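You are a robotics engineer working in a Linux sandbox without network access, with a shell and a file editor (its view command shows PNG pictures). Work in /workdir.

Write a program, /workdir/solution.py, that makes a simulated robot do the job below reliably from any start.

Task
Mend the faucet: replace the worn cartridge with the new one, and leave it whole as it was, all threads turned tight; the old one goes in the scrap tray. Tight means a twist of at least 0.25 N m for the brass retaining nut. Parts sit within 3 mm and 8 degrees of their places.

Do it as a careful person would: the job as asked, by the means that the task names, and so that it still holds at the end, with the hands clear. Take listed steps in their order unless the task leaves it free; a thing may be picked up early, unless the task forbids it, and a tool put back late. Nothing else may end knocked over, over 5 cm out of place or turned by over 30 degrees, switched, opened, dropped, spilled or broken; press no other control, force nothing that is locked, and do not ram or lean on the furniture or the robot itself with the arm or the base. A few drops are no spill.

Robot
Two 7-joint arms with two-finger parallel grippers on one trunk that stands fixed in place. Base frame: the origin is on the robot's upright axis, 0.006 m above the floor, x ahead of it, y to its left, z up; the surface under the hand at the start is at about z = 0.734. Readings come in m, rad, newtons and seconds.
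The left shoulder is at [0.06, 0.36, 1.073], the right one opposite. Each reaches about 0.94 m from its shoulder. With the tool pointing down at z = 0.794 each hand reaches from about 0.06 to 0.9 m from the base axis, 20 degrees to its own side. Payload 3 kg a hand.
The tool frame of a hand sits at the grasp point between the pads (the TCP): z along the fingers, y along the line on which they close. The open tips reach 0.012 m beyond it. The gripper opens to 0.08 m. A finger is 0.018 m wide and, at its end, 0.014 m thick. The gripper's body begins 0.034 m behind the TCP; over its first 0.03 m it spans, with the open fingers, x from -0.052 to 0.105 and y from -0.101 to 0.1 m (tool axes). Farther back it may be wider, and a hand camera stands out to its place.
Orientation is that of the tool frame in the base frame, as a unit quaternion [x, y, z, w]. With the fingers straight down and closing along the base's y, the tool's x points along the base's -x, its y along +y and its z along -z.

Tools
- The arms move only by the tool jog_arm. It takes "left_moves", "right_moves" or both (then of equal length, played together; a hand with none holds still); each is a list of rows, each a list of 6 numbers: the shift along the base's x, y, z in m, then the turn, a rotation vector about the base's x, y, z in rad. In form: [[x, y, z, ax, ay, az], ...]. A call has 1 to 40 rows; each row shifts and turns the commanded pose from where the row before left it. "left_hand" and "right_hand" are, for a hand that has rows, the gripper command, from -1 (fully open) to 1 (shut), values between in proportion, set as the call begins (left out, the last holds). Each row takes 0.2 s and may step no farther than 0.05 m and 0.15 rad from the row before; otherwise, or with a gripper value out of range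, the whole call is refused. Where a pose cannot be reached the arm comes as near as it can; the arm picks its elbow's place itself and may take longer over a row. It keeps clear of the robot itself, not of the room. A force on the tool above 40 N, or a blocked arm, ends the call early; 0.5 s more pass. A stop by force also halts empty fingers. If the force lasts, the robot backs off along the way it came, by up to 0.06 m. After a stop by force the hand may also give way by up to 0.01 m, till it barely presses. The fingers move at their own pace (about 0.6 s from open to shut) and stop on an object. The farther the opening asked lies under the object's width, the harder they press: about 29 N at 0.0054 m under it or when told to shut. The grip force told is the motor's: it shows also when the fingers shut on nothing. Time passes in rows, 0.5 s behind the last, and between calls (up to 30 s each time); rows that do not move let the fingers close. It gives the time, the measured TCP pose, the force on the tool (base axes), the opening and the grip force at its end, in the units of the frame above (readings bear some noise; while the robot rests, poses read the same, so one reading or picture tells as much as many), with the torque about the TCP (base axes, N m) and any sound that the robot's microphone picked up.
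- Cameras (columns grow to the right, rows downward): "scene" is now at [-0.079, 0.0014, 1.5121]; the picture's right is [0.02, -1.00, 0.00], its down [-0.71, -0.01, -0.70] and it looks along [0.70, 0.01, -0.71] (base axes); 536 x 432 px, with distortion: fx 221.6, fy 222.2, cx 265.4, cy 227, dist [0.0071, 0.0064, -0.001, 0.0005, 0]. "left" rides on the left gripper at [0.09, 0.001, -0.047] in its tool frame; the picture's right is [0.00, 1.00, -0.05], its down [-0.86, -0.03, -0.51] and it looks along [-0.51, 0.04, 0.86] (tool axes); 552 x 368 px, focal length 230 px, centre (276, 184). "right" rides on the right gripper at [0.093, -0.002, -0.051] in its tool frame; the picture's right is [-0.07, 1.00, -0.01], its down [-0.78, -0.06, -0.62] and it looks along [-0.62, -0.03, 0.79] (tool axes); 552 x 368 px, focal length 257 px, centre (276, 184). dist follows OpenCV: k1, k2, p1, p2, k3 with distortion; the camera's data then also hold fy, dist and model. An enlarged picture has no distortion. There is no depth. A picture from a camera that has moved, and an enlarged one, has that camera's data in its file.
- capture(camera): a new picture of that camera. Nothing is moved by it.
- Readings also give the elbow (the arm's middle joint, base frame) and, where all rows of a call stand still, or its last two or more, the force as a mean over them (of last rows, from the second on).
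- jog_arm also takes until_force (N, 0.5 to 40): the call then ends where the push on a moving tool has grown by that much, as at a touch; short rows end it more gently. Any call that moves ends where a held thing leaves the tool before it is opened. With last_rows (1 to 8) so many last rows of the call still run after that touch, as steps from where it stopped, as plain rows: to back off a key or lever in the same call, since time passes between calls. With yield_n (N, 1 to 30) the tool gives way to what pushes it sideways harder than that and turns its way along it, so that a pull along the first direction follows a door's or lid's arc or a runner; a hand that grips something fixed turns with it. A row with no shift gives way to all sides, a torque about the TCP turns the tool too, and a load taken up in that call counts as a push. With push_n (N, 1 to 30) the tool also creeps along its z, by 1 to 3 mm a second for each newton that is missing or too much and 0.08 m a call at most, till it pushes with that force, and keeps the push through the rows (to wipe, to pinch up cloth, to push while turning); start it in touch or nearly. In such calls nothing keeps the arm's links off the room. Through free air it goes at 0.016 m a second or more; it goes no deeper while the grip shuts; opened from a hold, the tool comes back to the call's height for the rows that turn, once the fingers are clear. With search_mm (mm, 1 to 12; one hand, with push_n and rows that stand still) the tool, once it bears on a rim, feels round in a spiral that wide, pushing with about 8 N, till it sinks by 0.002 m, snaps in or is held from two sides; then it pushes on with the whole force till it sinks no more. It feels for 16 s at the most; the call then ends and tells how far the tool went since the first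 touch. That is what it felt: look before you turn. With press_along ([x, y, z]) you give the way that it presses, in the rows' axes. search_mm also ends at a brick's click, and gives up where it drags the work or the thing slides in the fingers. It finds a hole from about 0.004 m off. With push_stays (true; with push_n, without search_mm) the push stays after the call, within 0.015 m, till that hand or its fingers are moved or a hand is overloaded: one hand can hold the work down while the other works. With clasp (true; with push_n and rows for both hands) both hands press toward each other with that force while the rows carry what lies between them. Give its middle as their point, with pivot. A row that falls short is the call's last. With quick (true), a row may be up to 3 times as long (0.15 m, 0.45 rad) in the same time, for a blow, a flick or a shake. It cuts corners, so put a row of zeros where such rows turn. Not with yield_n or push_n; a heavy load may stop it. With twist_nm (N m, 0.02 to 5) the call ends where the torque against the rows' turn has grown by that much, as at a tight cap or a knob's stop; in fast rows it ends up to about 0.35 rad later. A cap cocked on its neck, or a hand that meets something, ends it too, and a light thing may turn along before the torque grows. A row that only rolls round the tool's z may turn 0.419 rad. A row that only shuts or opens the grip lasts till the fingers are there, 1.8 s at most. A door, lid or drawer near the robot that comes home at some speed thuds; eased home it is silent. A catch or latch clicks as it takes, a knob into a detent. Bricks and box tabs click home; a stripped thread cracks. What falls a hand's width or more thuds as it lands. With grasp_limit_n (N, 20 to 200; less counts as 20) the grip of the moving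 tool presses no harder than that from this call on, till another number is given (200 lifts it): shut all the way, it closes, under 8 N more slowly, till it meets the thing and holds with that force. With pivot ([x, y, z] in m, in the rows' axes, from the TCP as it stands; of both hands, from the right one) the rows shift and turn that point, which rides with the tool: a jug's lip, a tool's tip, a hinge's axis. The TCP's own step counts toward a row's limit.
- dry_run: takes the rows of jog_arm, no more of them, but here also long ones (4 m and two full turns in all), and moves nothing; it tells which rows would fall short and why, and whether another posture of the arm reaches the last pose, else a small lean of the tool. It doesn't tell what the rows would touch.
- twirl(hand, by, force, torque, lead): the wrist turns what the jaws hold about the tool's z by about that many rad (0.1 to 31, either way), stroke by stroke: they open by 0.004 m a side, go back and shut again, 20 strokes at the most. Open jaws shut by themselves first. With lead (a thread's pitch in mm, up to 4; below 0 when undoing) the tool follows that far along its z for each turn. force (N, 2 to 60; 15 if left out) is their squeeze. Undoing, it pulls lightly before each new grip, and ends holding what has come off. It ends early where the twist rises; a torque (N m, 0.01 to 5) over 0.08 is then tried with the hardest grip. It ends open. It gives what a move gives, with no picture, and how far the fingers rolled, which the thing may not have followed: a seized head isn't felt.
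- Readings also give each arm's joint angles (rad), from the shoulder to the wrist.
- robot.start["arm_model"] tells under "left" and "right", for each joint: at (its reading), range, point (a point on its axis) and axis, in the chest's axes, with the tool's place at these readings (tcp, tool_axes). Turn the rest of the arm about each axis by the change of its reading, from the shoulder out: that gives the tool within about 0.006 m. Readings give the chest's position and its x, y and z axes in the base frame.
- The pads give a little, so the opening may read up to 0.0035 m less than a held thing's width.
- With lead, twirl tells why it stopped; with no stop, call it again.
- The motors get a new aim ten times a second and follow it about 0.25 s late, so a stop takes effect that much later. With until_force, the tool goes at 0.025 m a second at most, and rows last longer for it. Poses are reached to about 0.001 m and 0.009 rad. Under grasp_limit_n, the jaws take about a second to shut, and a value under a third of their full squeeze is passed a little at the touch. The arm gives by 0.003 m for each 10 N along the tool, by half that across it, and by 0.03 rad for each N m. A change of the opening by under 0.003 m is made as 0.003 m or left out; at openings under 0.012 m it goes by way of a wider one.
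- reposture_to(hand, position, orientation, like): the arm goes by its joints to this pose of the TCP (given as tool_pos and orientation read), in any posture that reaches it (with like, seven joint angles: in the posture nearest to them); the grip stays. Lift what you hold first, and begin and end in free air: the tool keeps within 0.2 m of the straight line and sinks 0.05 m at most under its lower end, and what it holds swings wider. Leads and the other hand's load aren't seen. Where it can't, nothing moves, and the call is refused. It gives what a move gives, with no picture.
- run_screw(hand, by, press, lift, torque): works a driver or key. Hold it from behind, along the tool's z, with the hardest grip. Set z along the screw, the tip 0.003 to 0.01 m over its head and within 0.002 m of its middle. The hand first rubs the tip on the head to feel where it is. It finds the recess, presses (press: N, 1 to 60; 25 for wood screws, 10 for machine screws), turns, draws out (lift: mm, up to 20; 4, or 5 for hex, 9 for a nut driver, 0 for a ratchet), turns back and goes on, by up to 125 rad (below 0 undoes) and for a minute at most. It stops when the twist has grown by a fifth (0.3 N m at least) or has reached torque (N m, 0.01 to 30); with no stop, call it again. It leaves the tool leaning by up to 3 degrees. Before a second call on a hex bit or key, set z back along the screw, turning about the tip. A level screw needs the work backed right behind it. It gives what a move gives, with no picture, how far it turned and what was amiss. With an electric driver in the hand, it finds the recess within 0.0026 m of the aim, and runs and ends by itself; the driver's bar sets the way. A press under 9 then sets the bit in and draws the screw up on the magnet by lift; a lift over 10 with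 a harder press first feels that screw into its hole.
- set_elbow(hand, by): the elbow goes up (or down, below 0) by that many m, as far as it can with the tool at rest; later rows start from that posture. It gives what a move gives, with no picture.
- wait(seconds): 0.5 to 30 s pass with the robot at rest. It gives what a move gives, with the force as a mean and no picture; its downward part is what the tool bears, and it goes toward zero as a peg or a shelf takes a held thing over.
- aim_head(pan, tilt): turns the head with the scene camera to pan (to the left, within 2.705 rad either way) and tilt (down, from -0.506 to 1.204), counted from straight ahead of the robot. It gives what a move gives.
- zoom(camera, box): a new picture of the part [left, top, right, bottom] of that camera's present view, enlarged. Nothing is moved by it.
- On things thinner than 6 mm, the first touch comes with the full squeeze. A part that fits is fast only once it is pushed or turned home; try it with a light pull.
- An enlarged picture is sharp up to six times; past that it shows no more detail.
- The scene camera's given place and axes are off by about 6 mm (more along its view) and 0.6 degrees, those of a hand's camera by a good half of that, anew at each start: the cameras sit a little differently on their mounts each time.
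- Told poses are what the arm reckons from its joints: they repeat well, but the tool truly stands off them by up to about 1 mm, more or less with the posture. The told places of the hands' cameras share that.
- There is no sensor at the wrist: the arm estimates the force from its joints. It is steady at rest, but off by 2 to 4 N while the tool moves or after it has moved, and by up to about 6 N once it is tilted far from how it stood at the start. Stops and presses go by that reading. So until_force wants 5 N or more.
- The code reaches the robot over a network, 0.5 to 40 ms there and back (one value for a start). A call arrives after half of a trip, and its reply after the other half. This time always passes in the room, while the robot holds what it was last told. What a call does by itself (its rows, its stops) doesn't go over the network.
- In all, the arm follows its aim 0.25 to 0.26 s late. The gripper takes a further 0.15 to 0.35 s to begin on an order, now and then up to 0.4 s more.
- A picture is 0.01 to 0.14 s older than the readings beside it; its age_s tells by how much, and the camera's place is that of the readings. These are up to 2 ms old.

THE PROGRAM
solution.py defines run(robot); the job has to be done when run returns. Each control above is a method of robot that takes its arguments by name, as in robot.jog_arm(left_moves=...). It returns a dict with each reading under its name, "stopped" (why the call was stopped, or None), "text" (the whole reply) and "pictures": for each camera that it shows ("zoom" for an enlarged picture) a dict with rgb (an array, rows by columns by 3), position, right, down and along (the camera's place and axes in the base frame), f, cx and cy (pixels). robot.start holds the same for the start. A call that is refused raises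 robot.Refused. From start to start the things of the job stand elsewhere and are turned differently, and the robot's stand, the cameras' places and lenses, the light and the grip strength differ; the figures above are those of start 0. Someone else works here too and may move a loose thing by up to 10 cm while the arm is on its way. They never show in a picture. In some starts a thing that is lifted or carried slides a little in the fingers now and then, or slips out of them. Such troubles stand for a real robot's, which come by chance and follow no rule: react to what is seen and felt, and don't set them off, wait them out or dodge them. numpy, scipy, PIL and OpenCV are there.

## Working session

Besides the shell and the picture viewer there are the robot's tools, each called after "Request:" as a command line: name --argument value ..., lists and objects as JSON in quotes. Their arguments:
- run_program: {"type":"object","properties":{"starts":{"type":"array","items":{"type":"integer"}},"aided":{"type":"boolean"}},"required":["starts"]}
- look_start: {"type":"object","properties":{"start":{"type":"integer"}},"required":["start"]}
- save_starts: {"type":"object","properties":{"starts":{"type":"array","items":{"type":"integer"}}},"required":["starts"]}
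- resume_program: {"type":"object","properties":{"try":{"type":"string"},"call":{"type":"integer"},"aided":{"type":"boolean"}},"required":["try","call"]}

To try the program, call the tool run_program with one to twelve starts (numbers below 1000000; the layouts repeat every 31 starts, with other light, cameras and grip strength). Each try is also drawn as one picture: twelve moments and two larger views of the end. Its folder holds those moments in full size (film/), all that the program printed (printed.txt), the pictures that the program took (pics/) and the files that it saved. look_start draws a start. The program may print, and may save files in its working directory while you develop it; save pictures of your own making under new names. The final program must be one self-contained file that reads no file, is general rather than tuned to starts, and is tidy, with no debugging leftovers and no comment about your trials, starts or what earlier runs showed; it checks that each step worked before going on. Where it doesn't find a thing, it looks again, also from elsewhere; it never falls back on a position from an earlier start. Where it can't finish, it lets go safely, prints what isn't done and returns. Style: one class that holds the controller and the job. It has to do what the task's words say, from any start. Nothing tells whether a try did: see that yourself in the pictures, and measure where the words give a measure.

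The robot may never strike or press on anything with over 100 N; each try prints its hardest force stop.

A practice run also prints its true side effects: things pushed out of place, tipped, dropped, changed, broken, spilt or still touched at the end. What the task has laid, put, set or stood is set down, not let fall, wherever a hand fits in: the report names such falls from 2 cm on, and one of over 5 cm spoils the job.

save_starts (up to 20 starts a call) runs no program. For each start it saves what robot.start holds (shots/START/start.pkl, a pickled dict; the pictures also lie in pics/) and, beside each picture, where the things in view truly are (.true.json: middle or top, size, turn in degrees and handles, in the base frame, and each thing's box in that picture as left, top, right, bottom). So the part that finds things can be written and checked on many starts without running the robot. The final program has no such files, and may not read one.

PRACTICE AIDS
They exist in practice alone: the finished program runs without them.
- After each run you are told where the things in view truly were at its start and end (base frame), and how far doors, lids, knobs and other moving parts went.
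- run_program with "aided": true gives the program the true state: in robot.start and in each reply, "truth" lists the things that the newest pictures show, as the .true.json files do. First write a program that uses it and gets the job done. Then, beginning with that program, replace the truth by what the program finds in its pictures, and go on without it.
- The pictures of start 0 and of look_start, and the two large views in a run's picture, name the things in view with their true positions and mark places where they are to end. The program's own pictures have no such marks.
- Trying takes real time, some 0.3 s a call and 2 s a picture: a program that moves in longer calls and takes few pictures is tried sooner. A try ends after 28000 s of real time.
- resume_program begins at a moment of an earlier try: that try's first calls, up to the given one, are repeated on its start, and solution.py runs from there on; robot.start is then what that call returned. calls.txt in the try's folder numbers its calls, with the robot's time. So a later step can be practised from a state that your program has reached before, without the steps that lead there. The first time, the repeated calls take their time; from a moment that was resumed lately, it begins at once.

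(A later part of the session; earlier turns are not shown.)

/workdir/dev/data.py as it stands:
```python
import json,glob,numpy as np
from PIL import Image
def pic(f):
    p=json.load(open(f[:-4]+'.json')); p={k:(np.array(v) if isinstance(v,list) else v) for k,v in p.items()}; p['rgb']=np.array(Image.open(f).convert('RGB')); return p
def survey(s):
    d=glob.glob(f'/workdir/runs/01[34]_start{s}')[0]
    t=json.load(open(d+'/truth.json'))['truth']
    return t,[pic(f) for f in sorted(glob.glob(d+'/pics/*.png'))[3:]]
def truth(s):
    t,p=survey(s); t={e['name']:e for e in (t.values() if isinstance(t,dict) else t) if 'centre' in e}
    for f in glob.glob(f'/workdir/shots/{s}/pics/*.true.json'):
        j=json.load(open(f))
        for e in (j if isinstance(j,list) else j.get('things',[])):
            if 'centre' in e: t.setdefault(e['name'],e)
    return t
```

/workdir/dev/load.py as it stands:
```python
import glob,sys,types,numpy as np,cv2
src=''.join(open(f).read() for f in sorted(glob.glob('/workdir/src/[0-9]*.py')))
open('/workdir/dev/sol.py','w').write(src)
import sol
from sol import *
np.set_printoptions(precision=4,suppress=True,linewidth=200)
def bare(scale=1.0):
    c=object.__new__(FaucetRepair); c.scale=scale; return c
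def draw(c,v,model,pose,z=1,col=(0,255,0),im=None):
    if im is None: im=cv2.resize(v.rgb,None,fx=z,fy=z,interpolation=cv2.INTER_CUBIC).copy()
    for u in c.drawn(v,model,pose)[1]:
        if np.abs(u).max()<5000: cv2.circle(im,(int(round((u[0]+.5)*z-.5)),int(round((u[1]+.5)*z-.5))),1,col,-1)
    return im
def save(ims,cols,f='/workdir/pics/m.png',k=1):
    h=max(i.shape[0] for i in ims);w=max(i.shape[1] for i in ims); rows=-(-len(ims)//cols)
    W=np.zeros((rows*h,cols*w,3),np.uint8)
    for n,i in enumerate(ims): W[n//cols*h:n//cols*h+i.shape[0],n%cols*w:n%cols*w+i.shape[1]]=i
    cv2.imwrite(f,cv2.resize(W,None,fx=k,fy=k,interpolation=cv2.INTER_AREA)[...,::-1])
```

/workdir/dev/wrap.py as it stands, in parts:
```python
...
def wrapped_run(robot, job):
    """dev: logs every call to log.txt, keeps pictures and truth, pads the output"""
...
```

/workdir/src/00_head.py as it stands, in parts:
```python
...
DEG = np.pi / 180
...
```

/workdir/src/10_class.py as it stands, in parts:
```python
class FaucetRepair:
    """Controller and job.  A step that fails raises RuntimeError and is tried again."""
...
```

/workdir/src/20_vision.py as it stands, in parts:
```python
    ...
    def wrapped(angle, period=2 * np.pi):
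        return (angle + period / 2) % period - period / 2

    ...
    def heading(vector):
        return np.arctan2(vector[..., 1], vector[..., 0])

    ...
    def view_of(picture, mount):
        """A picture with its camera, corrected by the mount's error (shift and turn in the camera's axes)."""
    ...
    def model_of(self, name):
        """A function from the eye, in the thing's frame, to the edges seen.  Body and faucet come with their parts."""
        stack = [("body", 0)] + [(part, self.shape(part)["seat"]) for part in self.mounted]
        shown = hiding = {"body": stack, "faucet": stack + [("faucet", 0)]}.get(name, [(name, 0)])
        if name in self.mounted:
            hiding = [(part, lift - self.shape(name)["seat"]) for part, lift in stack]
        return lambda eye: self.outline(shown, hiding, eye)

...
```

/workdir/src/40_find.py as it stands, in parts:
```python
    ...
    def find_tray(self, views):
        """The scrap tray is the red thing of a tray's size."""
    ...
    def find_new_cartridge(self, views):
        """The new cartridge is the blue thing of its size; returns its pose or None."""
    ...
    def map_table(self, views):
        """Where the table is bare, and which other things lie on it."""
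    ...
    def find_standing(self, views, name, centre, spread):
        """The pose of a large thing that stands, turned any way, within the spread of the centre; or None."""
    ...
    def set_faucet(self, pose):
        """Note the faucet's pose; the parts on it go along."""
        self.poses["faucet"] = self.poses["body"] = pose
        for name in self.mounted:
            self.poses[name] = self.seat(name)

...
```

Request:
run_program --starts '[9,10,11,12,13,14,15]' --aided true

```text
start 9: the program ran to its end; ended at 31 s after 20 calls; force stops 0; side effects: none; picture: runs/023_start9/film.png
truly, at the start (base frame, m): kitchen faucet middle [0.639, 0.018, 0.799], turned -147.0 degrees; new cartridge middle [0.629, -0.228, 0.783], turned 151.0 degrees; dome cover middle [0.631, -0.008, 0.859], turned -147.0 degrees; faucet lever middle [0.645, 0.025, 0.899], turned -147.0 degrees; scrap tray top [0.709, 0.233, 0.745], turned -114.0 degrees; white parts tray middle [0.615, -0.226, 0.75], turned -68.0 degrees; scrap tray middle [0.709, 0.233, 0.76], turned -114.0 degrees; red bumper box middle [0.433, -0.368, 0.753], turned -82.0 degrees
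truly, at the end (base frame, m): kitchen faucet middle [0.639, 0.018, 0.799], turned -147.0 degrees; new cartridge middle [0.629, -0.228, 0.783], turned 151.0 degrees; dome cover middle [0.631, -0.008, 0.859], turned -147.0 degrees; faucet lever middle [0.645, 0.025, 0.899], turned -147.0 degrees; scrap tray top [0.709, 0.233, 0.745], turned -114.0 degrees; red bumper box middle [0.433, -0.368, 0.753], turned -82.0 degrees

start 10: the program ran to its end; ended at 30 s after 20 calls; force stops 0; side effects: none; picture: runs/023_start10/film.png
truly, at the start (base frame, m): kitchen faucet middle [0.79, 0.05, 0.798], turned 81.0 degrees; new cartridge middle [0.84, 0.319, 0.782], turned 164.0 degrees; dome cover middle [0.777, 0.073, 0.858], turned 81.0 degrees; faucet lever middle [0.792, 0.041, 0.898], turned 81.0 degrees; scrap tray top [0.894, -0.242, 0.744], turned 125.0 degrees; faucet leaflet middle [0.523, 0.021, 0.872], turned 88.0 degrees; white parts tray middle [0.827, 0.303, 0.748], turned 80.0 degrees
truly, at the end (base frame, m): kitchen faucet middle [0.79, 0.05, 0.798], turned 81.0 degrees; new cartridge middle [0.84, 0.319, 0.782], turned 164.0 degrees; dome cover middle [0.777, 0.073, 0.858], turned 81.0 degrees; faucet lever middle [0.792, 0.041, 0.898], turned 81.0 degrees; scrap tray top [0.894, -0.242, 0.744], turned 125.0 degrees; faucet leaflet middle [0.523, 0.021, 0.872], turned 88.0 degrees

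start 11: the program ran to its end; ended at 32 s after 20 calls; force stops 0; side effects: none; picture: runs/023_start11/film.png
truly, at the start (base frame, m): kitchen faucet middle [0.797, 0.142, 0.792], turned 95.0 degrees; new cartridge middle [0.753, 0.393, 0.775], turned 26.0 degrees; dome cover middle [0.778, 0.161, 0.85], turned 95.0 degrees; faucet lever middle [0.8, 0.134, 0.889], turned 95.0 degrees; worn cartridge middle [0.778, 0.161, 0.857], turned 95.0 degrees; scrap tray top [0.847, -0.089, 0.739], turned 113.0 degrees; faucet leaflet middle [0.535, 0.121, 0.867], turned 96.0 degrees; scrap tray middle [0.847, -0.089, 0.752], turned 113.0 degrees
truly, at the end (base frame, m): kitchen faucet middle [0.797, 0.142, 0.792], turned 95.0 degrees; new cartridge middle [0.753, 0.393, 0.775], turned 26.0 degrees; dome cover middle [0.778, 0.161, 0.85], turned 95.0 degrees; faucet lever middle [0.8, 0.134, 0.889], turned 95.0 degrees; scrap tray top [0.847, -0.089, 0.739], turned 113.0 degrees; faucet leaflet middle [0.535, 0.121, 0.867], turned 96.0 degrees

start 12: the program ran to its end; ended at 35 s after 21 calls; force stops 0; side effects: none; picture: runs/023_start12/film.png
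truly, at the start (base frame, m): kitchen faucet middle [0.737, -0.18, 0.803], turned 57.0 degrees; new cartridge middle [0.781, 0.076, 0.787], turned -17.0 degrees; dome cover middle [0.734, -0.153, 0.862], turned 57.0 degrees; faucet lever middle [0.734, -0.188, 0.901], turned 57.0 degrees; scrap tray top [0.697, -0.406, 0.75], turned 92.0 degrees; faucet leaflet middle [0.452, -0.125, 0.878], turned 70.0 degrees; scrap tray middle [0.697, -0.406, 0.764], turned 92.0 degrees
truly, at the end (base frame, m): kitchen faucet middle [0.737, -0.18, 0.803], turned 57.0 degrees; new cartridge middle [0.781, 0.076, 0.787], turned -17.0 degrees; dome cover middle [0.734, -0.153, 0.862], turned 57.0 degrees; faucet lever middle [0.734, -0.188, 0.901], turned 57.0 degrees; scrap tray top [0.697, -0.406, 0.75], turned 92.0 degrees

start 13: the program ran to its end; ended at 28 s after 20 calls; force stops 0; side effects: none; picture: runs/023_start13/film.png
truly, at the start (base frame, m): kitchen faucet middle [0.729, 0.0, 0.808], turned 111.0 degrees; new cartridge middle [0.746, 0.3, 0.791], turned 4.0 degrees; dome cover middle [0.705, 0.013, 0.869], turned 111.0 degrees; faucet lever middle [0.735, -0.007, 0.91], turned 111.0 degrees; scrap tray top [0.792, -0.213, 0.753], turned 93.0 degrees; white parts tray middle [0.772, 0.29, 0.758], turned 101.0 degrees
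truly, at the end (base frame, m): kitchen faucet middle [0.729, 0.0, 0.808], turned 111.0 degrees; new cartridge middle [0.746, 0.3, 0.791], turned 4.0 degrees; dome cover middle [0.705, 0.013, 0.869], turned 111.0 degrees; faucet lever middle [0.735, -0.007, 0.91], turned 111.0 degrees; scrap tray top [0.792, -0.213, 0.753], turned 93.0 degrees; faucet leaflet middle [0.448, 0.009, 0.882], turned 80.0 degrees

start 14: the program ran to its end; ended at 30 s after 20 calls; force stops 0; side effects: none; picture: runs/023_start14/film.png
truly, at the start (base frame, m): kitchen faucet middle [0.553, -0.021, 0.799], turned -59.0 degrees; new cartridge middle [0.701, -0.202, 0.783], turned 27.0 degrees; dome cover middle [0.578, -0.029, 0.858], turned -59.0 degrees; faucet lever middle [0.547, -0.015, 0.898], turned -59.0 degrees; scrap tray top [0.622, 0.245, 0.746], turned -75.0 degrees; scrap tray middle [0.622, 0.245, 0.759], turned -75.0 degrees; red bumper box middle [0.541, -0.424, 0.754], turned -62.0 degrees; white parts tray middle [0.699, -0.179, 0.751], turned -98.0 degrees
truly, at the end (base frame, m): kitchen faucet middle [0.553, -0.021, 0.799], turned -59.0 degrees; new cartridge middle [0.701, -0.202, 0.783], turned 27.0 degrees; dome cover middle [0.578, -0.029, 0.858], turned -59.0 degrees; faucet lever middle [0.547, -0.015, 0.898], turned -59.0 degrees; scrap tray top [0.622, 0.245, 0.746], turned -75.0 degrees; red bumper box middle [0.541, -0.424, 0.754], turned -62.0 degrees

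start 15: the program ran to its end; ended at 31 s after 20 calls; force stops 0; side effects: none; picture: runs/023_start15/film.png
truly, at the start (base frame, m): kitchen faucet middle [0.754, 0.172, 0.787], turned 120.0 degrees; new cartridge middle [0.773, 0.39, 0.771], turned 3.0 degrees; dome cover middle [0.73, 0.182, 0.845], turned 120.0 degrees; faucet lever middle [0.76, 0.166, 0.883], turned 120.0 degrees; scrap tray top [0.882, -0.109, 0.735], turned 89.0 degrees; faucet leaflet middle [0.503, 0.101, 0.864], turned 97.0 degrees; scrap tray middle [0.882, -0.109, 0.749], turned 89.0 degrees
truly, at the end (base frame, m): kitchen faucet middle [0.754, 0.172, 0.787], turned 120.0 degrees; new cartridge middle [0.773, 0.39, 0.771], turned 3.0 degrees; dome cover middle [0.73, 0.182, 0.845], turned 120.0 degrees; faucet lever middle [0.76, 0.166, 0.883], turned 120.0 degrees; scrap tray top [0.882, -0.109, 0.735], turned 89.0 degrees; faucet leaflet middle [0.503, 0.101, 0.864], turned 97.0 degrees
```

```bash
cd /workdir
cat > dev/t4.py <<'EOF'
import sys,pickle,glob,time; sys.path.insert(0,'/workdir/dev')
from load import *
import data
from multiprocessing import Pool
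class Rb: start={}
def one(s):
    cv2.setNumThreads(1)
    tr,pics=pickle.load(open(glob.glob(f'/workdir/runs/02[123]_start{s}')[0]+'/kept.pkl','rb'))
    for k,v in data.truth(s).items(): tr.setdefault(k,v)
    c=FaucetRepair(Rb); views=[c.view_of(p,np.zeros(6)) for p in pics[:4]]
    ms=[]; of=c.fit
    def fit(*a,**k):
        r=of(*a,**k); ms.append(round(r[1],2)); return r
    c.fit=fit
    t0=time.process_time()
    f=c.find_standing(views,'faucet',(0.67,0),(0.24,0.34)); t1=time.process_time()
    T=tr['kitchen faucet']['centre'][2]-tr['kitchen faucet']['size'][2]/2
    out=f'{s}: '
    if f is None: return out+f'no faucet {ms}',[v.rgb for v in views]
    c.table=f[2,3]; c.set_faucet(f)
    out+=f"F {np.round(1e3*(f[:3,3]-[*tr['dome cover']['centre'][:2],T]))} {c.wrapped(c.heading(f[:3,0])-(tr['kitchen faucet']['yaw_deg']+215)*DEG)/DEG:.0f} "
    l=c.find_standing(views,'leaflet',f[:2,3],(0.4,0.24)); t2=time.process_time()
    if l is not None:
        c.poses['leaflet']=l; L=tr['faucet leaflet']
        out+=f"L {np.round(1e3*(l[:3,3]-[*L['centre'][:2],T]))} {c.wrapped(c.heading(l[:3,0])-L['yaw_deg']*DEG)/DEG:.0f} "
    n=c.find_new_cartridge(views)
    if n is not None: c.poses['new cartridge']=n; out+=f"N {np.round(1e3*(n[:2,3]-tr['new cartridge']['centre'][:2]))} "
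    if c.find_tray(views): out+=f"T {np.round(1e3*(c.tray[0][:2,3]-tr['scrap tray']['centre'][:2]))} {np.round(2e3*c.tray[1][:2])} {tr['scrap tray']['size'][:2]} "
    c.map_table(views)
    out+=f"C {[(np.round(p[:2,3],2).tolist(),np.round(h[:2],3).tolist()) for p,h in c.clutter]} box {np.round(tr['red bumper box']['centre'][:2],2) if 'red bumper box' in tr else None} {ms} t {t1-t0:.1f} {t2-t1:.1f}"
    ims=[]
    for v in views:
        im=draw(c,v,c.model_of('faucet'),f)
        if l is not None: draw(c,v,c.model_of('leaflet'),l,im=im)
        ims.append(im)
    b=np.clip(c.bare*2500,0,255).astype(np.uint8).T[::-1,::-1]
    ims.append(cv2.resize(np.dstack([b]*3),(552,368)))
    return out,ims
if __name__=='__main__':
    S=[int(a) for a in sys.argv[1:]] or range(16)
    R=Pool(8).map(one,S)
    for o,_ in R: print(o)
    for k in range(0,len(R),6): save([i for _,ims in R[k:k+6] for i in (ims+[ims[0]*0])[:5]],5,f'/workdir/pics/m{k//6}.png',0.7)
EOF
nproc; python -c "
import pickle;t,p=pickle.load(open('runs/021_start1/kept.pkl','rb'));print(t['kitchen faucet'],t.keys())"; OMP_NUM_THREADS=1 python dev/t4.py
```

```text
2
{'name': 'kitchen faucet', 'centre': [0.681, -0.136, 0.798], 'size': [0.233, 0.168, 0.11], 'yaw': 69.0, 'tilt': 0, 'foot_top_z': [0.742, 0.853]} dict_keys(['kitchen faucet', 'new cartridge', 'dome cover', 'faucet lever', 'faucet leaflet', 'white parts tray', 'scrap tray'])multiprocessing.pool.RemoteTraceback: 
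"""
Traceback (most recent call last):
  File "/workdir/dev/t4.py", line 21, in one
    out+=f"F {np.round(1e3*(f[:3,3]-[*tr['dome cover']['centre'][:2],T]))} {c.wrapped(c.heading(f[:3,0])-(tr['kitchen faucet']['yaw_deg']+215)*DEG)/DEG:.0f} "
                                                                                                          ~~~~~~~~~~~~~~~~~~~~^^^^^^^^^^^
KeyError: 'yaw_deg'
"""

The above exception was the direct cause of the following exception:

Traceback (most recent call last):
  File "/workdir/dev/t4.py", line 41, in <module>
    R=Pool(8).map(one,S)
KeyError: 'yaw_deg'
```

```bash
cd /workdir && sed -i "s/yaw_deg/yaw/g; s/Pool(8)/Pool(2)/; s/T=tr\['kitchen faucet'\].*/T=tr['kitchen faucet']['foot_top_z'][0]/" dev/t4.py && OMP_NUM_THREADS=1 python dev/t4.py
```

```text
multiprocessing.pool.RemoteTraceback: 
"""
Traceback (most recent call last):
  File "/workdir/dev/t4.py", line 24, in one
    c.poses['leaflet']=l; L=tr['faucet leaflet']
                            ~~^^^^^^^^^^^^^^^^^^
KeyError: 'faucet leaflet'
"""

The above exception was the direct cause of the following exception:

Traceback (most recent call last):
  File "/workdir/dev/t4.py", line 41, in <module>
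    R=Pool(2).map(one,S)
KeyError: 'faucet leaflet'
```

```bash
cd /workdir && sed -i "s/L=tr\['faucet leaflet'\]/L=tr.get('faucet leaflet',dict(centre=[0,0,0],yaw=0))/" dev/t4.py && OMP_NUM_THREADS=1 python dev/t4.py 2>&1 | tail -20
```

```text
0: F [ 4.  5. -1.] -2 L [948.  -7.  -5.] -93 N [-12.   4.] T [2. 4.] [ 96. 137.] [0.146, 0.103] C [([1.08, 0.66], [0.04, 0.038]), ([0.31, 0.01], [0.042, 0.014]), ([0.52, -0.37], [0.026, 0.038]), ([0.46, -0.64], [0.014, 0.016]), ([0.5, -0.64], [0.022, 0.018]), ([0.76, -0.65], [0.054, 0.018])] box [ 0.51 -0.37] [0.44, 0.44, 0.6, 0.64] t 9.5 6.3
1: F [-1.  2. -3.] 1 L [ 1. -1.  4.] -0 N [-13.   4.] T [-5.  2.] [134. 105.] [0.133, 0.104] C [([0.88, 0.69], [0.054, 0.015]), ([0.95, 0.49], [0.016, 0.02]), ([0.97, 0.22], [0.01, 0.018]), ([0.29, 0.12], [0.026, 0.01]), ([0.29, 0.07], [0.02, 0.008])] box None [0.47, 0.47, 0.56, 0.66] t 8.8 6.3
2: F [-2. -3.  4.] 0 L [ 960. -101.   -5.] -114 T [-5. -9.] [122. 102.] [0.14, 0.113] C [([0.97, 0.51], [0.01, 0.022]), ([0.4, -0.34], [0.042, 0.024])] box [ 0.4  -0.34] [0.48, 0.48, 0.51, 0.51] t 9.3 6.3
3: F [  4.  -0. -11.] -0 L [924.  -8.  -3.] -97 N [-3. -4.] T [ 2. -6.] [149. 105.] [0.15, 0.111] C [([0.27, -0.21], [0.032, 0.012]), ([0.43, -0.36], [0.038, 0.026])] box [ 0.43 -0.36] [0.4, 0.4, 0.6, 0.57] t 9.0 6.4
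4: F [-0. -3.  0.] 0 L [-2. -2.  0.] 0 T [-1. -4.] [112. 148.] [0.149, 0.113] C [([1.11, 0.55], [0.036, 0.014]), ([1.1, 0.4], [0.048, 0.022]), ([0.41, -0.33], [0.027, 0.037]), ([0.79, -0.62], [0.015, 0.031]), ([0.95, -0.62], [0.034, 0.01]), ([1.01, -0.67], [0.026, 0.016]), ([0.95, -0.69], [0.016, 0.008]), ([0.9, -0.66], [0.04, 0.032])] box [ 0.41 -0.33] [0.48, 0.48, 0.65, 0.65] t 9.0 6.1
5: F [-1. -3.  7.] 2 L [ 3.  2. 18.] 0 C [([0.34, 0.67], [0.03, 0.018]), ([0.76, 0.36], [0.052, 0.055]), ([0.4, -0.5], [0.032, 0.012]), ([0.49, -0.53], [0.008, 0.022])] box None [0.39, 0.4, 0.58, 0.63] t 9.3 6.0
6: F [5. 2. 6.] 2 L [-5.  2. -1.] -0 N [-12.   0.] T [-6.  2.] [115. 128.] [0.138, 0.119] C [([0.41, -0.34], [0.026, 0.039])] box [ 0.41 -0.34] [0.37, 0.36, 0.63, 0.61] t 8.9 6.2
7: F [-0.  2. -4.] -0 L [-0.  3.  4.] -0 C [([1.03, 0.4], [0.034, 0.032]), ([0.3, 0.28], [0.022, 0.018]), ([1.03, -0.07], [0.012, 0.018])] box None [0.49, 0.49, 0.76, 0.76] t 8.8 6.3
8: F [ 0.  2. -0.] 0 L [-0. -1.  0.] -0 T [ 1. -7.] [106. 128.] [0.148, 0.113] C [([0.76, 0.54], [0.014, 0.028]), ([1.12, -0.26], [0.016, 0.004]), ([1.07, -0.3], [0.032, 0.012]), ([1.06, -0.36], [0.024, 0.01]), ([1.06, -0.42], [0.026, 0.01]), ([0.4, -0.42], [0.044, 0.026])] box [ 0.4  -0.42] [0.49, 0.49, 0.67, 0.66] t 8.8 6.4
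9: F [-1. -3.  5.] -1 L [-3. -4.  5.] -1 T [ 9. -8.] [129.  90.] [0.132, 0.117] C [([0.63, 0.68], [0.014, 0.028]), ([0.77, 0.68], [0.018, 0.04]), ([0.95, 0.63], [0.014, 0.016]), ([0.67, 0.62], [0.032, 0.024]), ([0.34, 0.5], [0.02, 0.008]), ([0.43, -0.37], [0.038, 0.028])] box [ 0.43 -0.37] [0.49, 0.49, 0.63, 0.63] t 9.1 6.3
10: F [-5.  4.  0.] 2 L [ -2. -18. -18.] 1 N [-16.   3.] C [([0.49, 0.68], [0.022, 0.01]), ([0.35, 0.57], [0.018, 0.014]), ([0.35, 0.49], [0.02, 0.016]), ([1.04, 0.43], [0.049, 0.018]), ([0.34, 0.25], [0.02, 0.014]), ([0.36, -0.56], [0.01, 0.054]), ([0.55, -0.65], [0.016, 0.01])] box None [0.4, 0.4, 0.41, 0.48] t 8.8 6.4
11: F [-1.  0. -6.] 0 L [ 4. -1. -7.] -0 N [-15.  -3.] T [-2.  1.] [111. 134.] [0.139, 0.114] C [([0.95, 0.59], [0.033, 0.04]), ([0.3, 0.26], [0.03, 0.052]), ([0.97, -0.59], [0.02, 0.014]), ([1.02, -0.57], [0.044, 0.02]), ([0.77, -0.66], [0.01, 0.018]), ([0.58, -0.66], [0.01, 0.02]), ([1.03, -0.67], [0.03, 0.016]), ([0.77, -0.69], [0.012, 0.016]), ([0.72, -0.69], [0.008, 0.02])] box None [0.44, 0.44, 0.71, 0.71] t 9.1 6.8
12: F [-1.  1. -3.] 0 L [ 1. -1. -2.] 0 N [-13.  -2.] T [-3.  0.] [117. 136.] [0.137, 0.114] C [([1.02, 0.69], [0.012, 0.022]), ([0.97, 0.45], [0.05, 0.026]), ([1.0, 0.17], [0.03, 0.028])] box None [0.39, 0.39, 0.54, 0.66] t 9.4 6.5
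13: F [ 1. -3.  5.] 2 L [ -4. -31. -28.] -0 C [([0.8, 0.68], [0.022, 0.046]), ([0.48, 0.67], [0.03, 0.036]), ([0.91, 0.42], [0.042, 0.036]), ([0.28, -0.31], [0.028, 0.018]), ([0.3, -0.39], [0.026, 0.01]), ([0.27, -0.39], [0.036, 0.012]), ([0.28, -0.47], [0.012, 0.018]), ([1.1, -0.56], [0.022, 0.022]), ([0.9, -0.64], [0.02, 0.034]), ([1.11, -0.69], [0.01, 0.016])] box None [0.47, 0.47, 0.38, 0.47] t 9.2 6.5
14: F [2. 2. 5.] 1 L [973.  61.   5.] -91 N [-11.   0.] T [ 1. -2.] [109. 130.] [0.137, 0.118] C [([0.75, 0.69], [0.006, 0.018]), ([0.55, -0.42], [0.03, 0.042]), ([1.1, -0.67], [0.03, 0.026])] box [ 0.54 -0.42] [0.5, 0.5, 0.67, 0.67] t 9.2 6.7
15: F [-1. -0. -1.] -1 L [ 2. -1.  5.] -0 N [-13.  -2.] T [-10.  -1.] [144. 124.] [0.149, 0.114] C [([0.94, 0.57], [0.042, 0.041]), ([0.6, -0.6], [0.018, 0.01]), ([0.62, -0.64], [0.014, 0.024])] box None [0.4, 0.4, 0.69, 0.69] t 9.1 6.4
```

View /workdir/pics/m0.png

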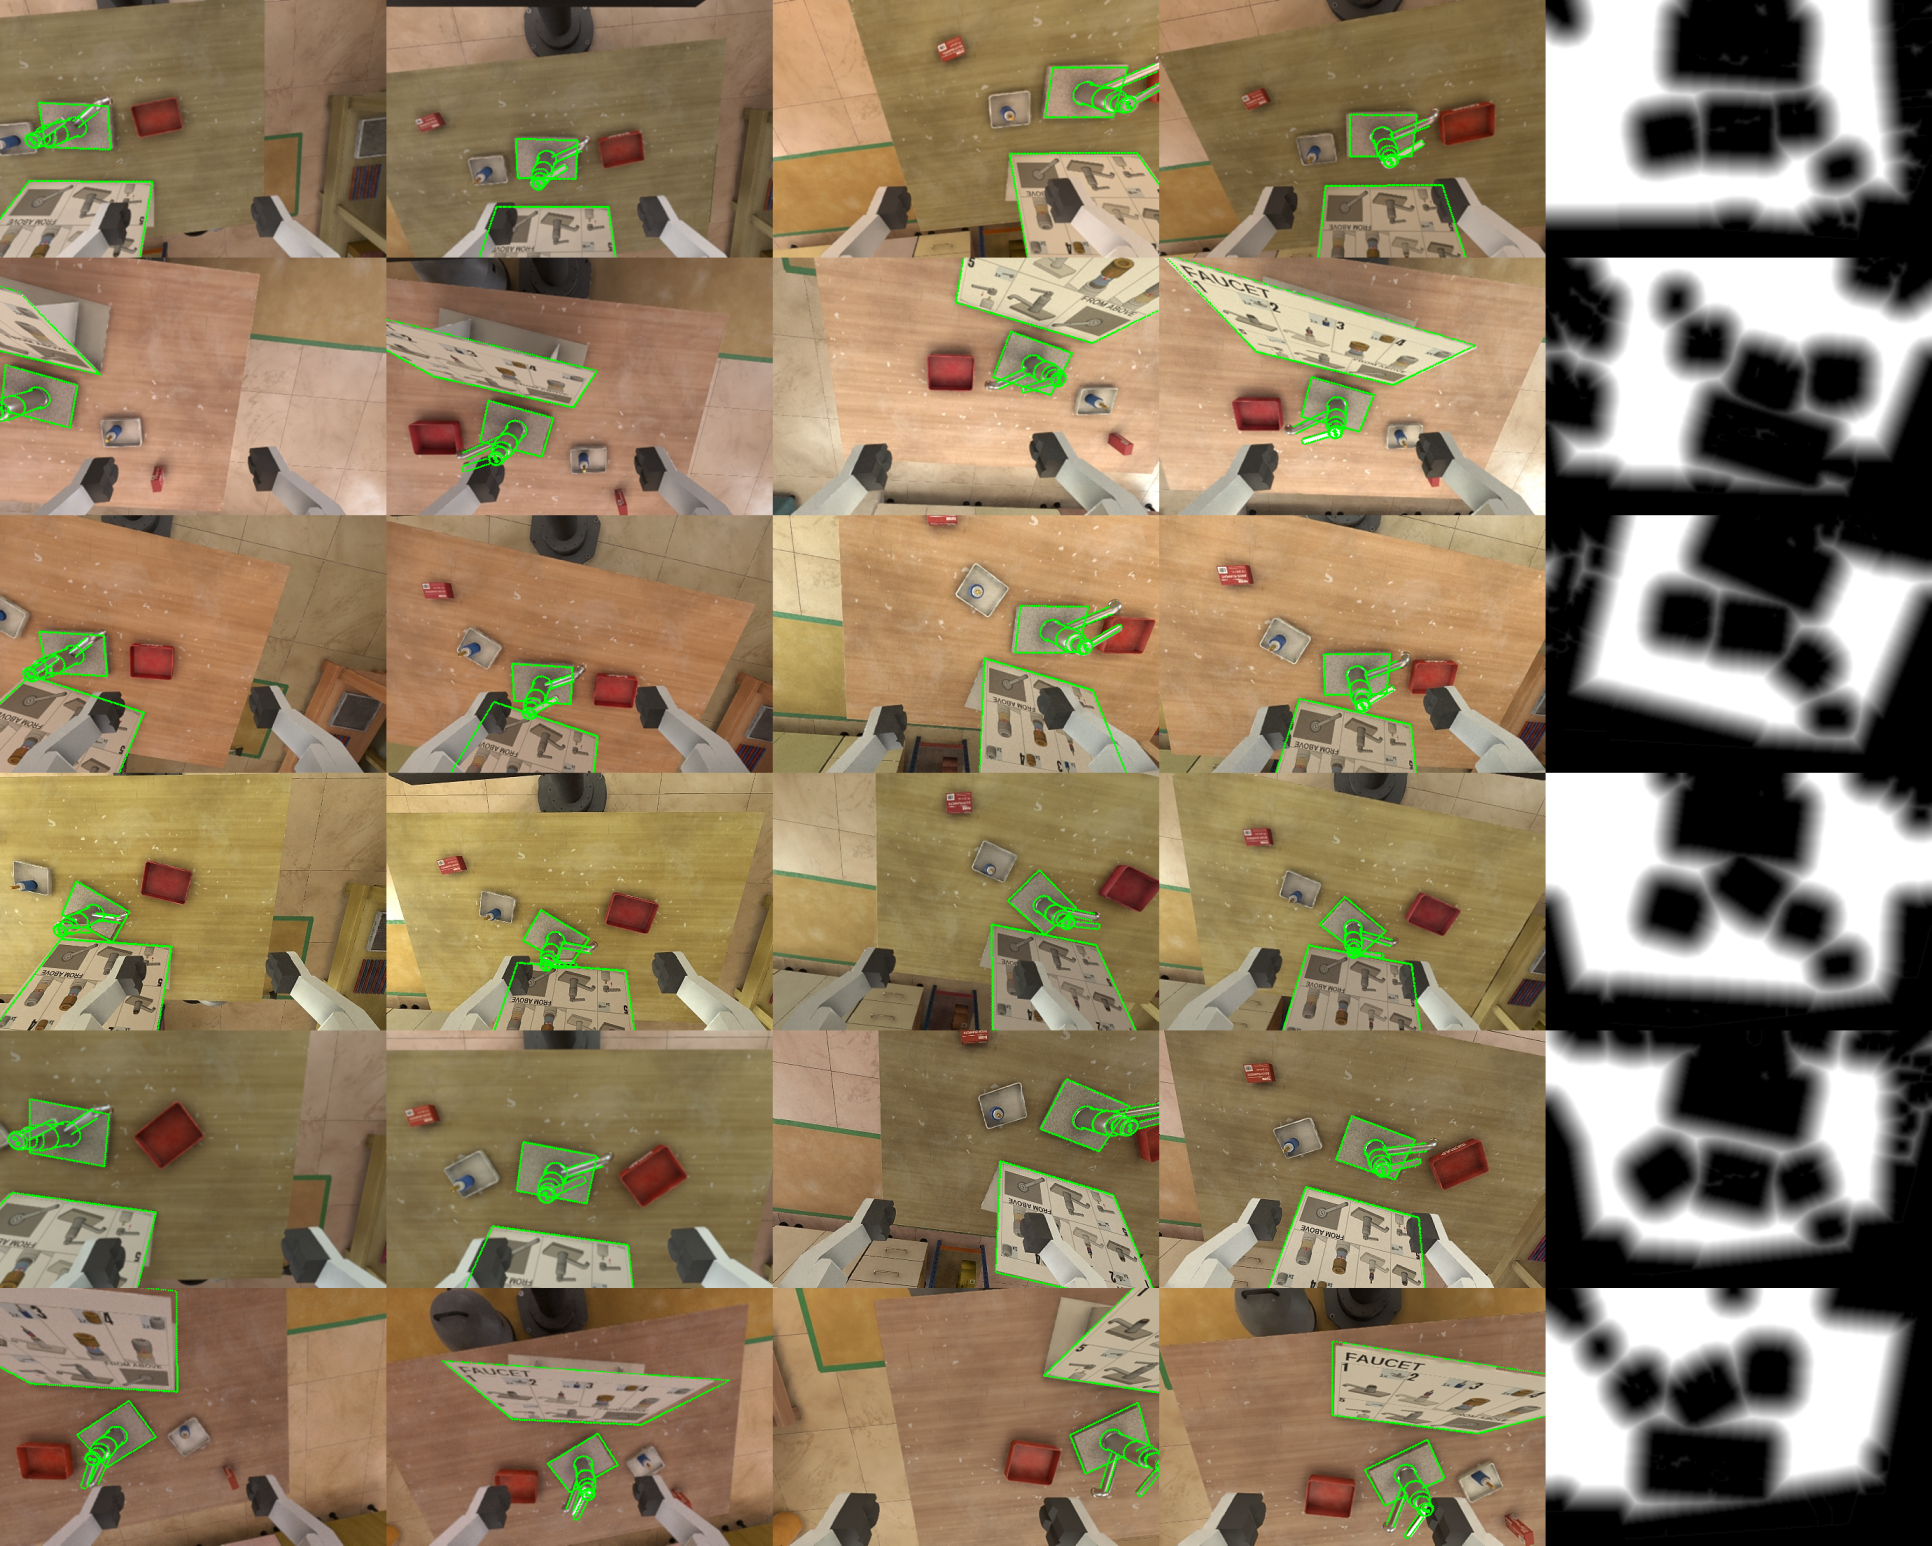

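View /workdir/pics/m1.png

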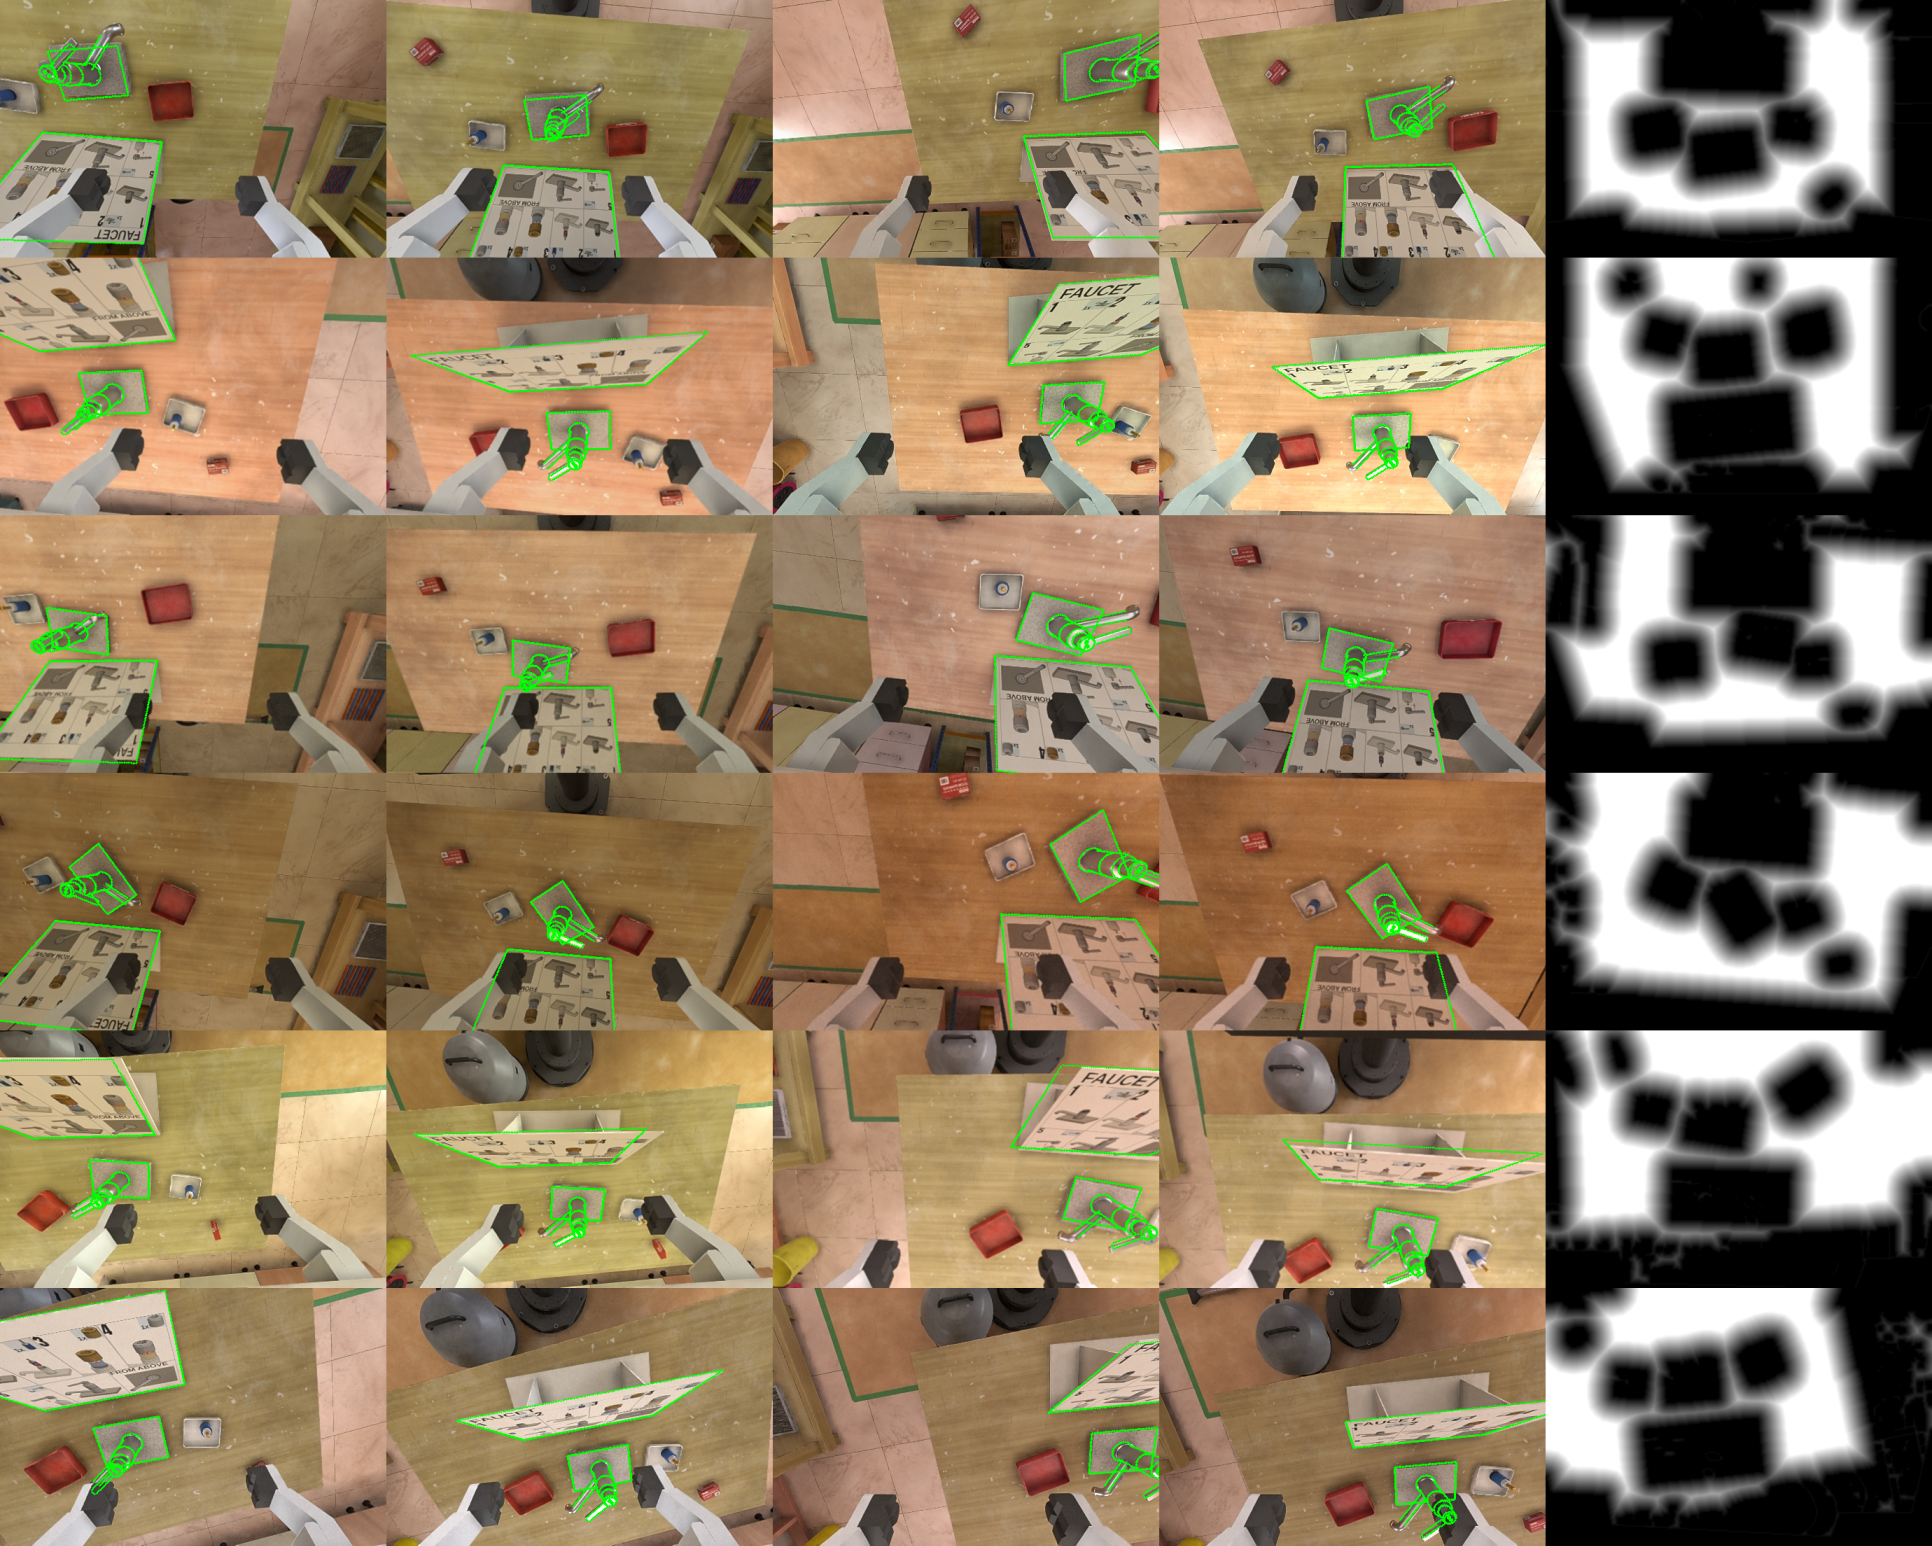

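```bash
cd /workdir
grep -h -B2 -A1 -i "pop" runs/019_start{0,31}/printed.txt | cut -c1-220 | head -40; grep -n "search_mm\|push_n" dev/e*.py | cut -c1-200 | head; sed -n 1,200p dev/e10.py | cut -c1-200 | head -90
```

```text
settle t 13.7 p [ 0.6473 -0.014   0.8974] yaw 122.5 F [0.0, -0.3, -1.1] T [0.03, 0.03, 0.18] w 0.056 0.1 | []
grip t 15.2 p [ 0.6475 -0.0141  0.8972] yaw 122.5 F [-2.1, -2.7, -0.9] T [0.15, -0.01, 0.1] w 0.035 29.1 | []
up t 17.2 p [ 0.6478 -0.0143  0.9627] yaw 122.5 F [1.1, 0.7, -1.3] T [-0.18, 0.11, 0.02] w 0.035 29.3 | ['heard: pop']
    T kitchen faucet [0.631, 0.008, 0.794] [0.251, 0.181, 0.119] -92.0 0 [0.734, 0.853]
--
grip t 38.7 p [ 0.6475 -0.014   0.8687] yaw 23.0 F [0.9, 1.2, -1.2] T [0.11, 0.05, 0.02] w 0.0549 28.4 | []
    T faucet lever [0.511, -0.189, 0.748] [0.095, 0.075, 0.027] 151.0 0 [0.734, 0.761]
up t 41.3 p [ 0.6475 -0.015   0.9624] yaw 23.0 F [0.8, -0.6, -2.1] T [0.0, 0.08, 0.07] w 0.0549 28.1 | ['heard: pop']
over t 43.1 p [ 0.4501 -0.0691  0.9611] yaw 23.0 F [1.2, -0.6, -0.4] T [0.13, 0.02, 0.06] w 0.0549 28.8 | []
--
settle t 14.5 p [ 0.6481 -0.0137  0.8972] yaw 122.5 F [0.6, 1.2, -0.1] T [-0.42, 0.29, -0.15] w 0.0561 0.0 | []
grip t 16.3 p [ 0.6473 -0.0138  0.8972] yaw 122.5 F [1.1, 1.5, -0.5] T [-0.45, 0.31, 0.0] w 0.035 44.1 | []
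up t 18.3 p [ 0.6478 -0.0142  0.9632] yaw 122.5 F [0.3, 0.5, -1.0] T [-0.31, 0.41, -0.14] w 0.035 44.3 | ['heard: pop']
    T kitchen faucet [0.631, 0.008, 0.794] [0.251, 0.181, 0.119] -92.0 0 [0.734, 0.853]
--
grip t 40.6 p [ 0.6479 -0.0145  0.8681] yaw 23.1 F [0.5, 1.0, 0.1] T [-0.14, 0.08, -0.03] w 0.0549 44.0 | []
    T faucet lever [0.513, -0.19, 0.743] [0.095, 0.075, 0.027] 144.0 13 [0.716, 0.77]
up t 42.0 p [ 0.6474 -0.0137  0.9141] yaw 23.1 F [0.2, 0.9, 0.5] T [-0.02, 0.06, -0.14] w 0.0264 0.0 | ['heard: pop', 'stopped in row 5 (right hand): the held thing left the tool; the commanded pose is now the measured o
Traceback (most recent call last):
import pickle
def run(robot):
    b=B(robot); b.setup(); h='right'; log=[]
    def shot(tag,c,P,half):
        p=b.zoom(c,P,half) if half else b.cap(c)
        log.append(dict(tag=tag,cam=c,pic=p,truth=dict(b.truth),last={k:v for k,v in b.last.items() if k not in('pictures','truth')}))
    try: job(robot,b,h,shot)
    finally: pickle.dump(log,open('log.pkl','wb'))
    print('\n'*3000)
def job(robot,b,h,shot):
    ax=np.array([0.6475,-0.0142]); lv=b.truth['faucet lever']; top=lv['foot_top_z'][1]
    T=0.7335; s=1
    N=np.array([0.6921,-0.2264])
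    b.go('right',[0.45,-0.42,1.15])
    c='left'
    b.go(c,[ax[0],0.3,1.05],down(-1.57))
    b.go(c,[ax[0]+0.02,ax[1]+0.27,T+0.2],down(-1.62)*Rot.from_euler('y',-1.0))
    def side(tag): shot(tag,'left',[*ax,T+0.14*s],0.06)
    def settle(P):
        for i in range(3):
            e=np.array(P)-b.pos(h)
            if np.linalg.norm(e[:2])<0.00025: break
            b.jog(h,[[*e,0,0,0]],tag='settle')
    def take(P,z,R,w):
        b.go(h,[*P,T+0.23],R,grip=1-w/0.04,tag='over'); b.go(h,[*P,z],R,step=0.02,tag='down'); settle([*P,z]); b.grip(h,0)
    def put(P,z,R,w):
        b.go(h,[*P,T+0.23],R,tag='over'); b.go(h,[*P,z+0.004],R,step=0.02,tag='down'); b.go(h,[*P,z],R,step=0.001,tag='set'); p=b.pos(h); b.grip(h,w); up(); return p[:2]
    def up(): b.go(h,[*b.cmd[h][0][:2],T+0.23],step=0.01,tag='up')
    def held(tag):
        shot(tag,h,None,0); shot(tag,h,b.pos(h)+[0,0,-0.015],0.04); shot(tag+'_faucet',h,[*ax,T+0.125],0.045)
    def creep(n,d=0.001,lim=28):
        for i in range(n):
            r=b.jog(h,[[0,0,-d,0,0,0]],tag='creep')
            if r[h+'_wrist_force'][2]>lim: break
    RL=down(np.radians(122.4))
    take(ax,top-0.012,RL,0.056); shot('fixed_lever',h,None,0); up(); held('held_lever')
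    RL2=down(0)*Rot.from_euler('y',np.radians(-13))
    pl=put([0.47,-0.19],T+0.0305*s-0.012,RL2,0.056)
    take(ax,T+0.135*s,down(0.4),0.08); held('fixed_dome'); up(); pd=put([0.45,-0.07],T+0.036*s,down(0.4),0.08)
    y0=np.radians(-3+15-90)
    take(ax,T+0.135*s,down(y0),0.065); held('fixed_nut')
    for i in range(4):
        b.jog(h,[[0,0,0.0015*20/360,0,0,np.radians(20)]]*15,tag='stroke')
        z=b.pos(h)[2]
        b.jog(h,[[0,0,0.002,0,0,0]]*2+[[0]*6],tag='pull')
        if b.pos(h)[2]>z+0.003: break
        b.jog(h,[[0,0,-0.002,0,0,0]]*2,tag='back')
        b.grip(h,0.065)
        b.jog(h,[[0,0,0,0,0,-np.radians(20)]]*15,tag='return'); b.grip(h,0)
    up(); b.go(h,[*ax,T+0.23],down(1.5)); pn=put([0.44,0.04],T+0.034*s,down(0.4),0.08)
    take(ax,T+0.154*s,down(0.4),0.04); held('fixed_old'); [b.jog(h,[[0,0,0.003,0,0,0]],tag='out') for _ in range(10)]; up(); held('held_old')
    put([0.42,0.15],T+0.0655*s,down(0.4),0.04)
    take(N,T+0.004+0.0655,down(0.4),0.04); up(); b.go(h,[*ax,T+0.23]); held('held_new')
    b.go(h,[*ax,T+0.181],step=0.02); settle([*ax,T+0.181]); creep(24,0.002,31); b.go(h,b.pos(h),tag='unload'); b.grip(h,0.056); side('new in'); up()
    take(pn,T+0.034,down(0.4),0.08); up(); b.go(h,[*ax,T+0.23],down(2)); b.go(h,[*ax,T+0.23],down(3.9)); held('held_nut')
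    b.go(h,[*ax,T+0.168],step=0.02); settle([*ax,T+0.168]); b.go(h,[*b.cmd[h][0][:2],T+0.149],step=0.005); settle([*ax,T+0.149]); creep(16,0.001,6); side('nut on')
    for i in range(5):
        tight=False
        for k in range(15):
            r=b.jog(h,[[0,0,-0.0015*10/360,0,0,-np.radians(10)]]*2,tag='screw %d'%(i*300+k*20+20),twist_nm=0.6)
            if r['stopped'] or r[h+'_torque'][2]>0.6: tight=True; break
        side('turn')
        if tight:
            for k in range(4): b.jog(h,[[0,0,0,0,0,-np.radians(1)]]+[[0]*6]*2,tag='more')
        b.grip(h,0.065)
        if tight: break
        b.jog(h,[[0,0,0,0,0,np.radians(20)]]*15,tag='return'); b.grip(h,0)
    up(); b.go(h,[*ax,T+0.23],down(1.2))
    take(pd,T+0.036,down(0.4),0.08); up(); b.go(h,[*ax,T+0.23]); held('held_dome')
    b.go(h,[*ax,T+0.174],step=0.02); settle([*ax,T+0.174]); creep(3,0.002,8); creep(5,0.005,8); creep(26,0.001,30); side('dome on'); b.go(h,b.pos(h),tag='unload'); b.grip(h,0.08); up()
    take(pl,T+0.0305*s-0.012,RL2,0.056); up(); b.go(h,[*ax,T+0.23],RL); held('held_lever2')
    b.go(h,[*ax,T+0.184],step=0.02); settle([*ax,T+0.184]); creep(6,0.002,8); creep(28,0.001,30); side('lever on'); b.go(h,b.pos(h),tag='unload'); b.grip(h,0.056); up(); side('end')
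```

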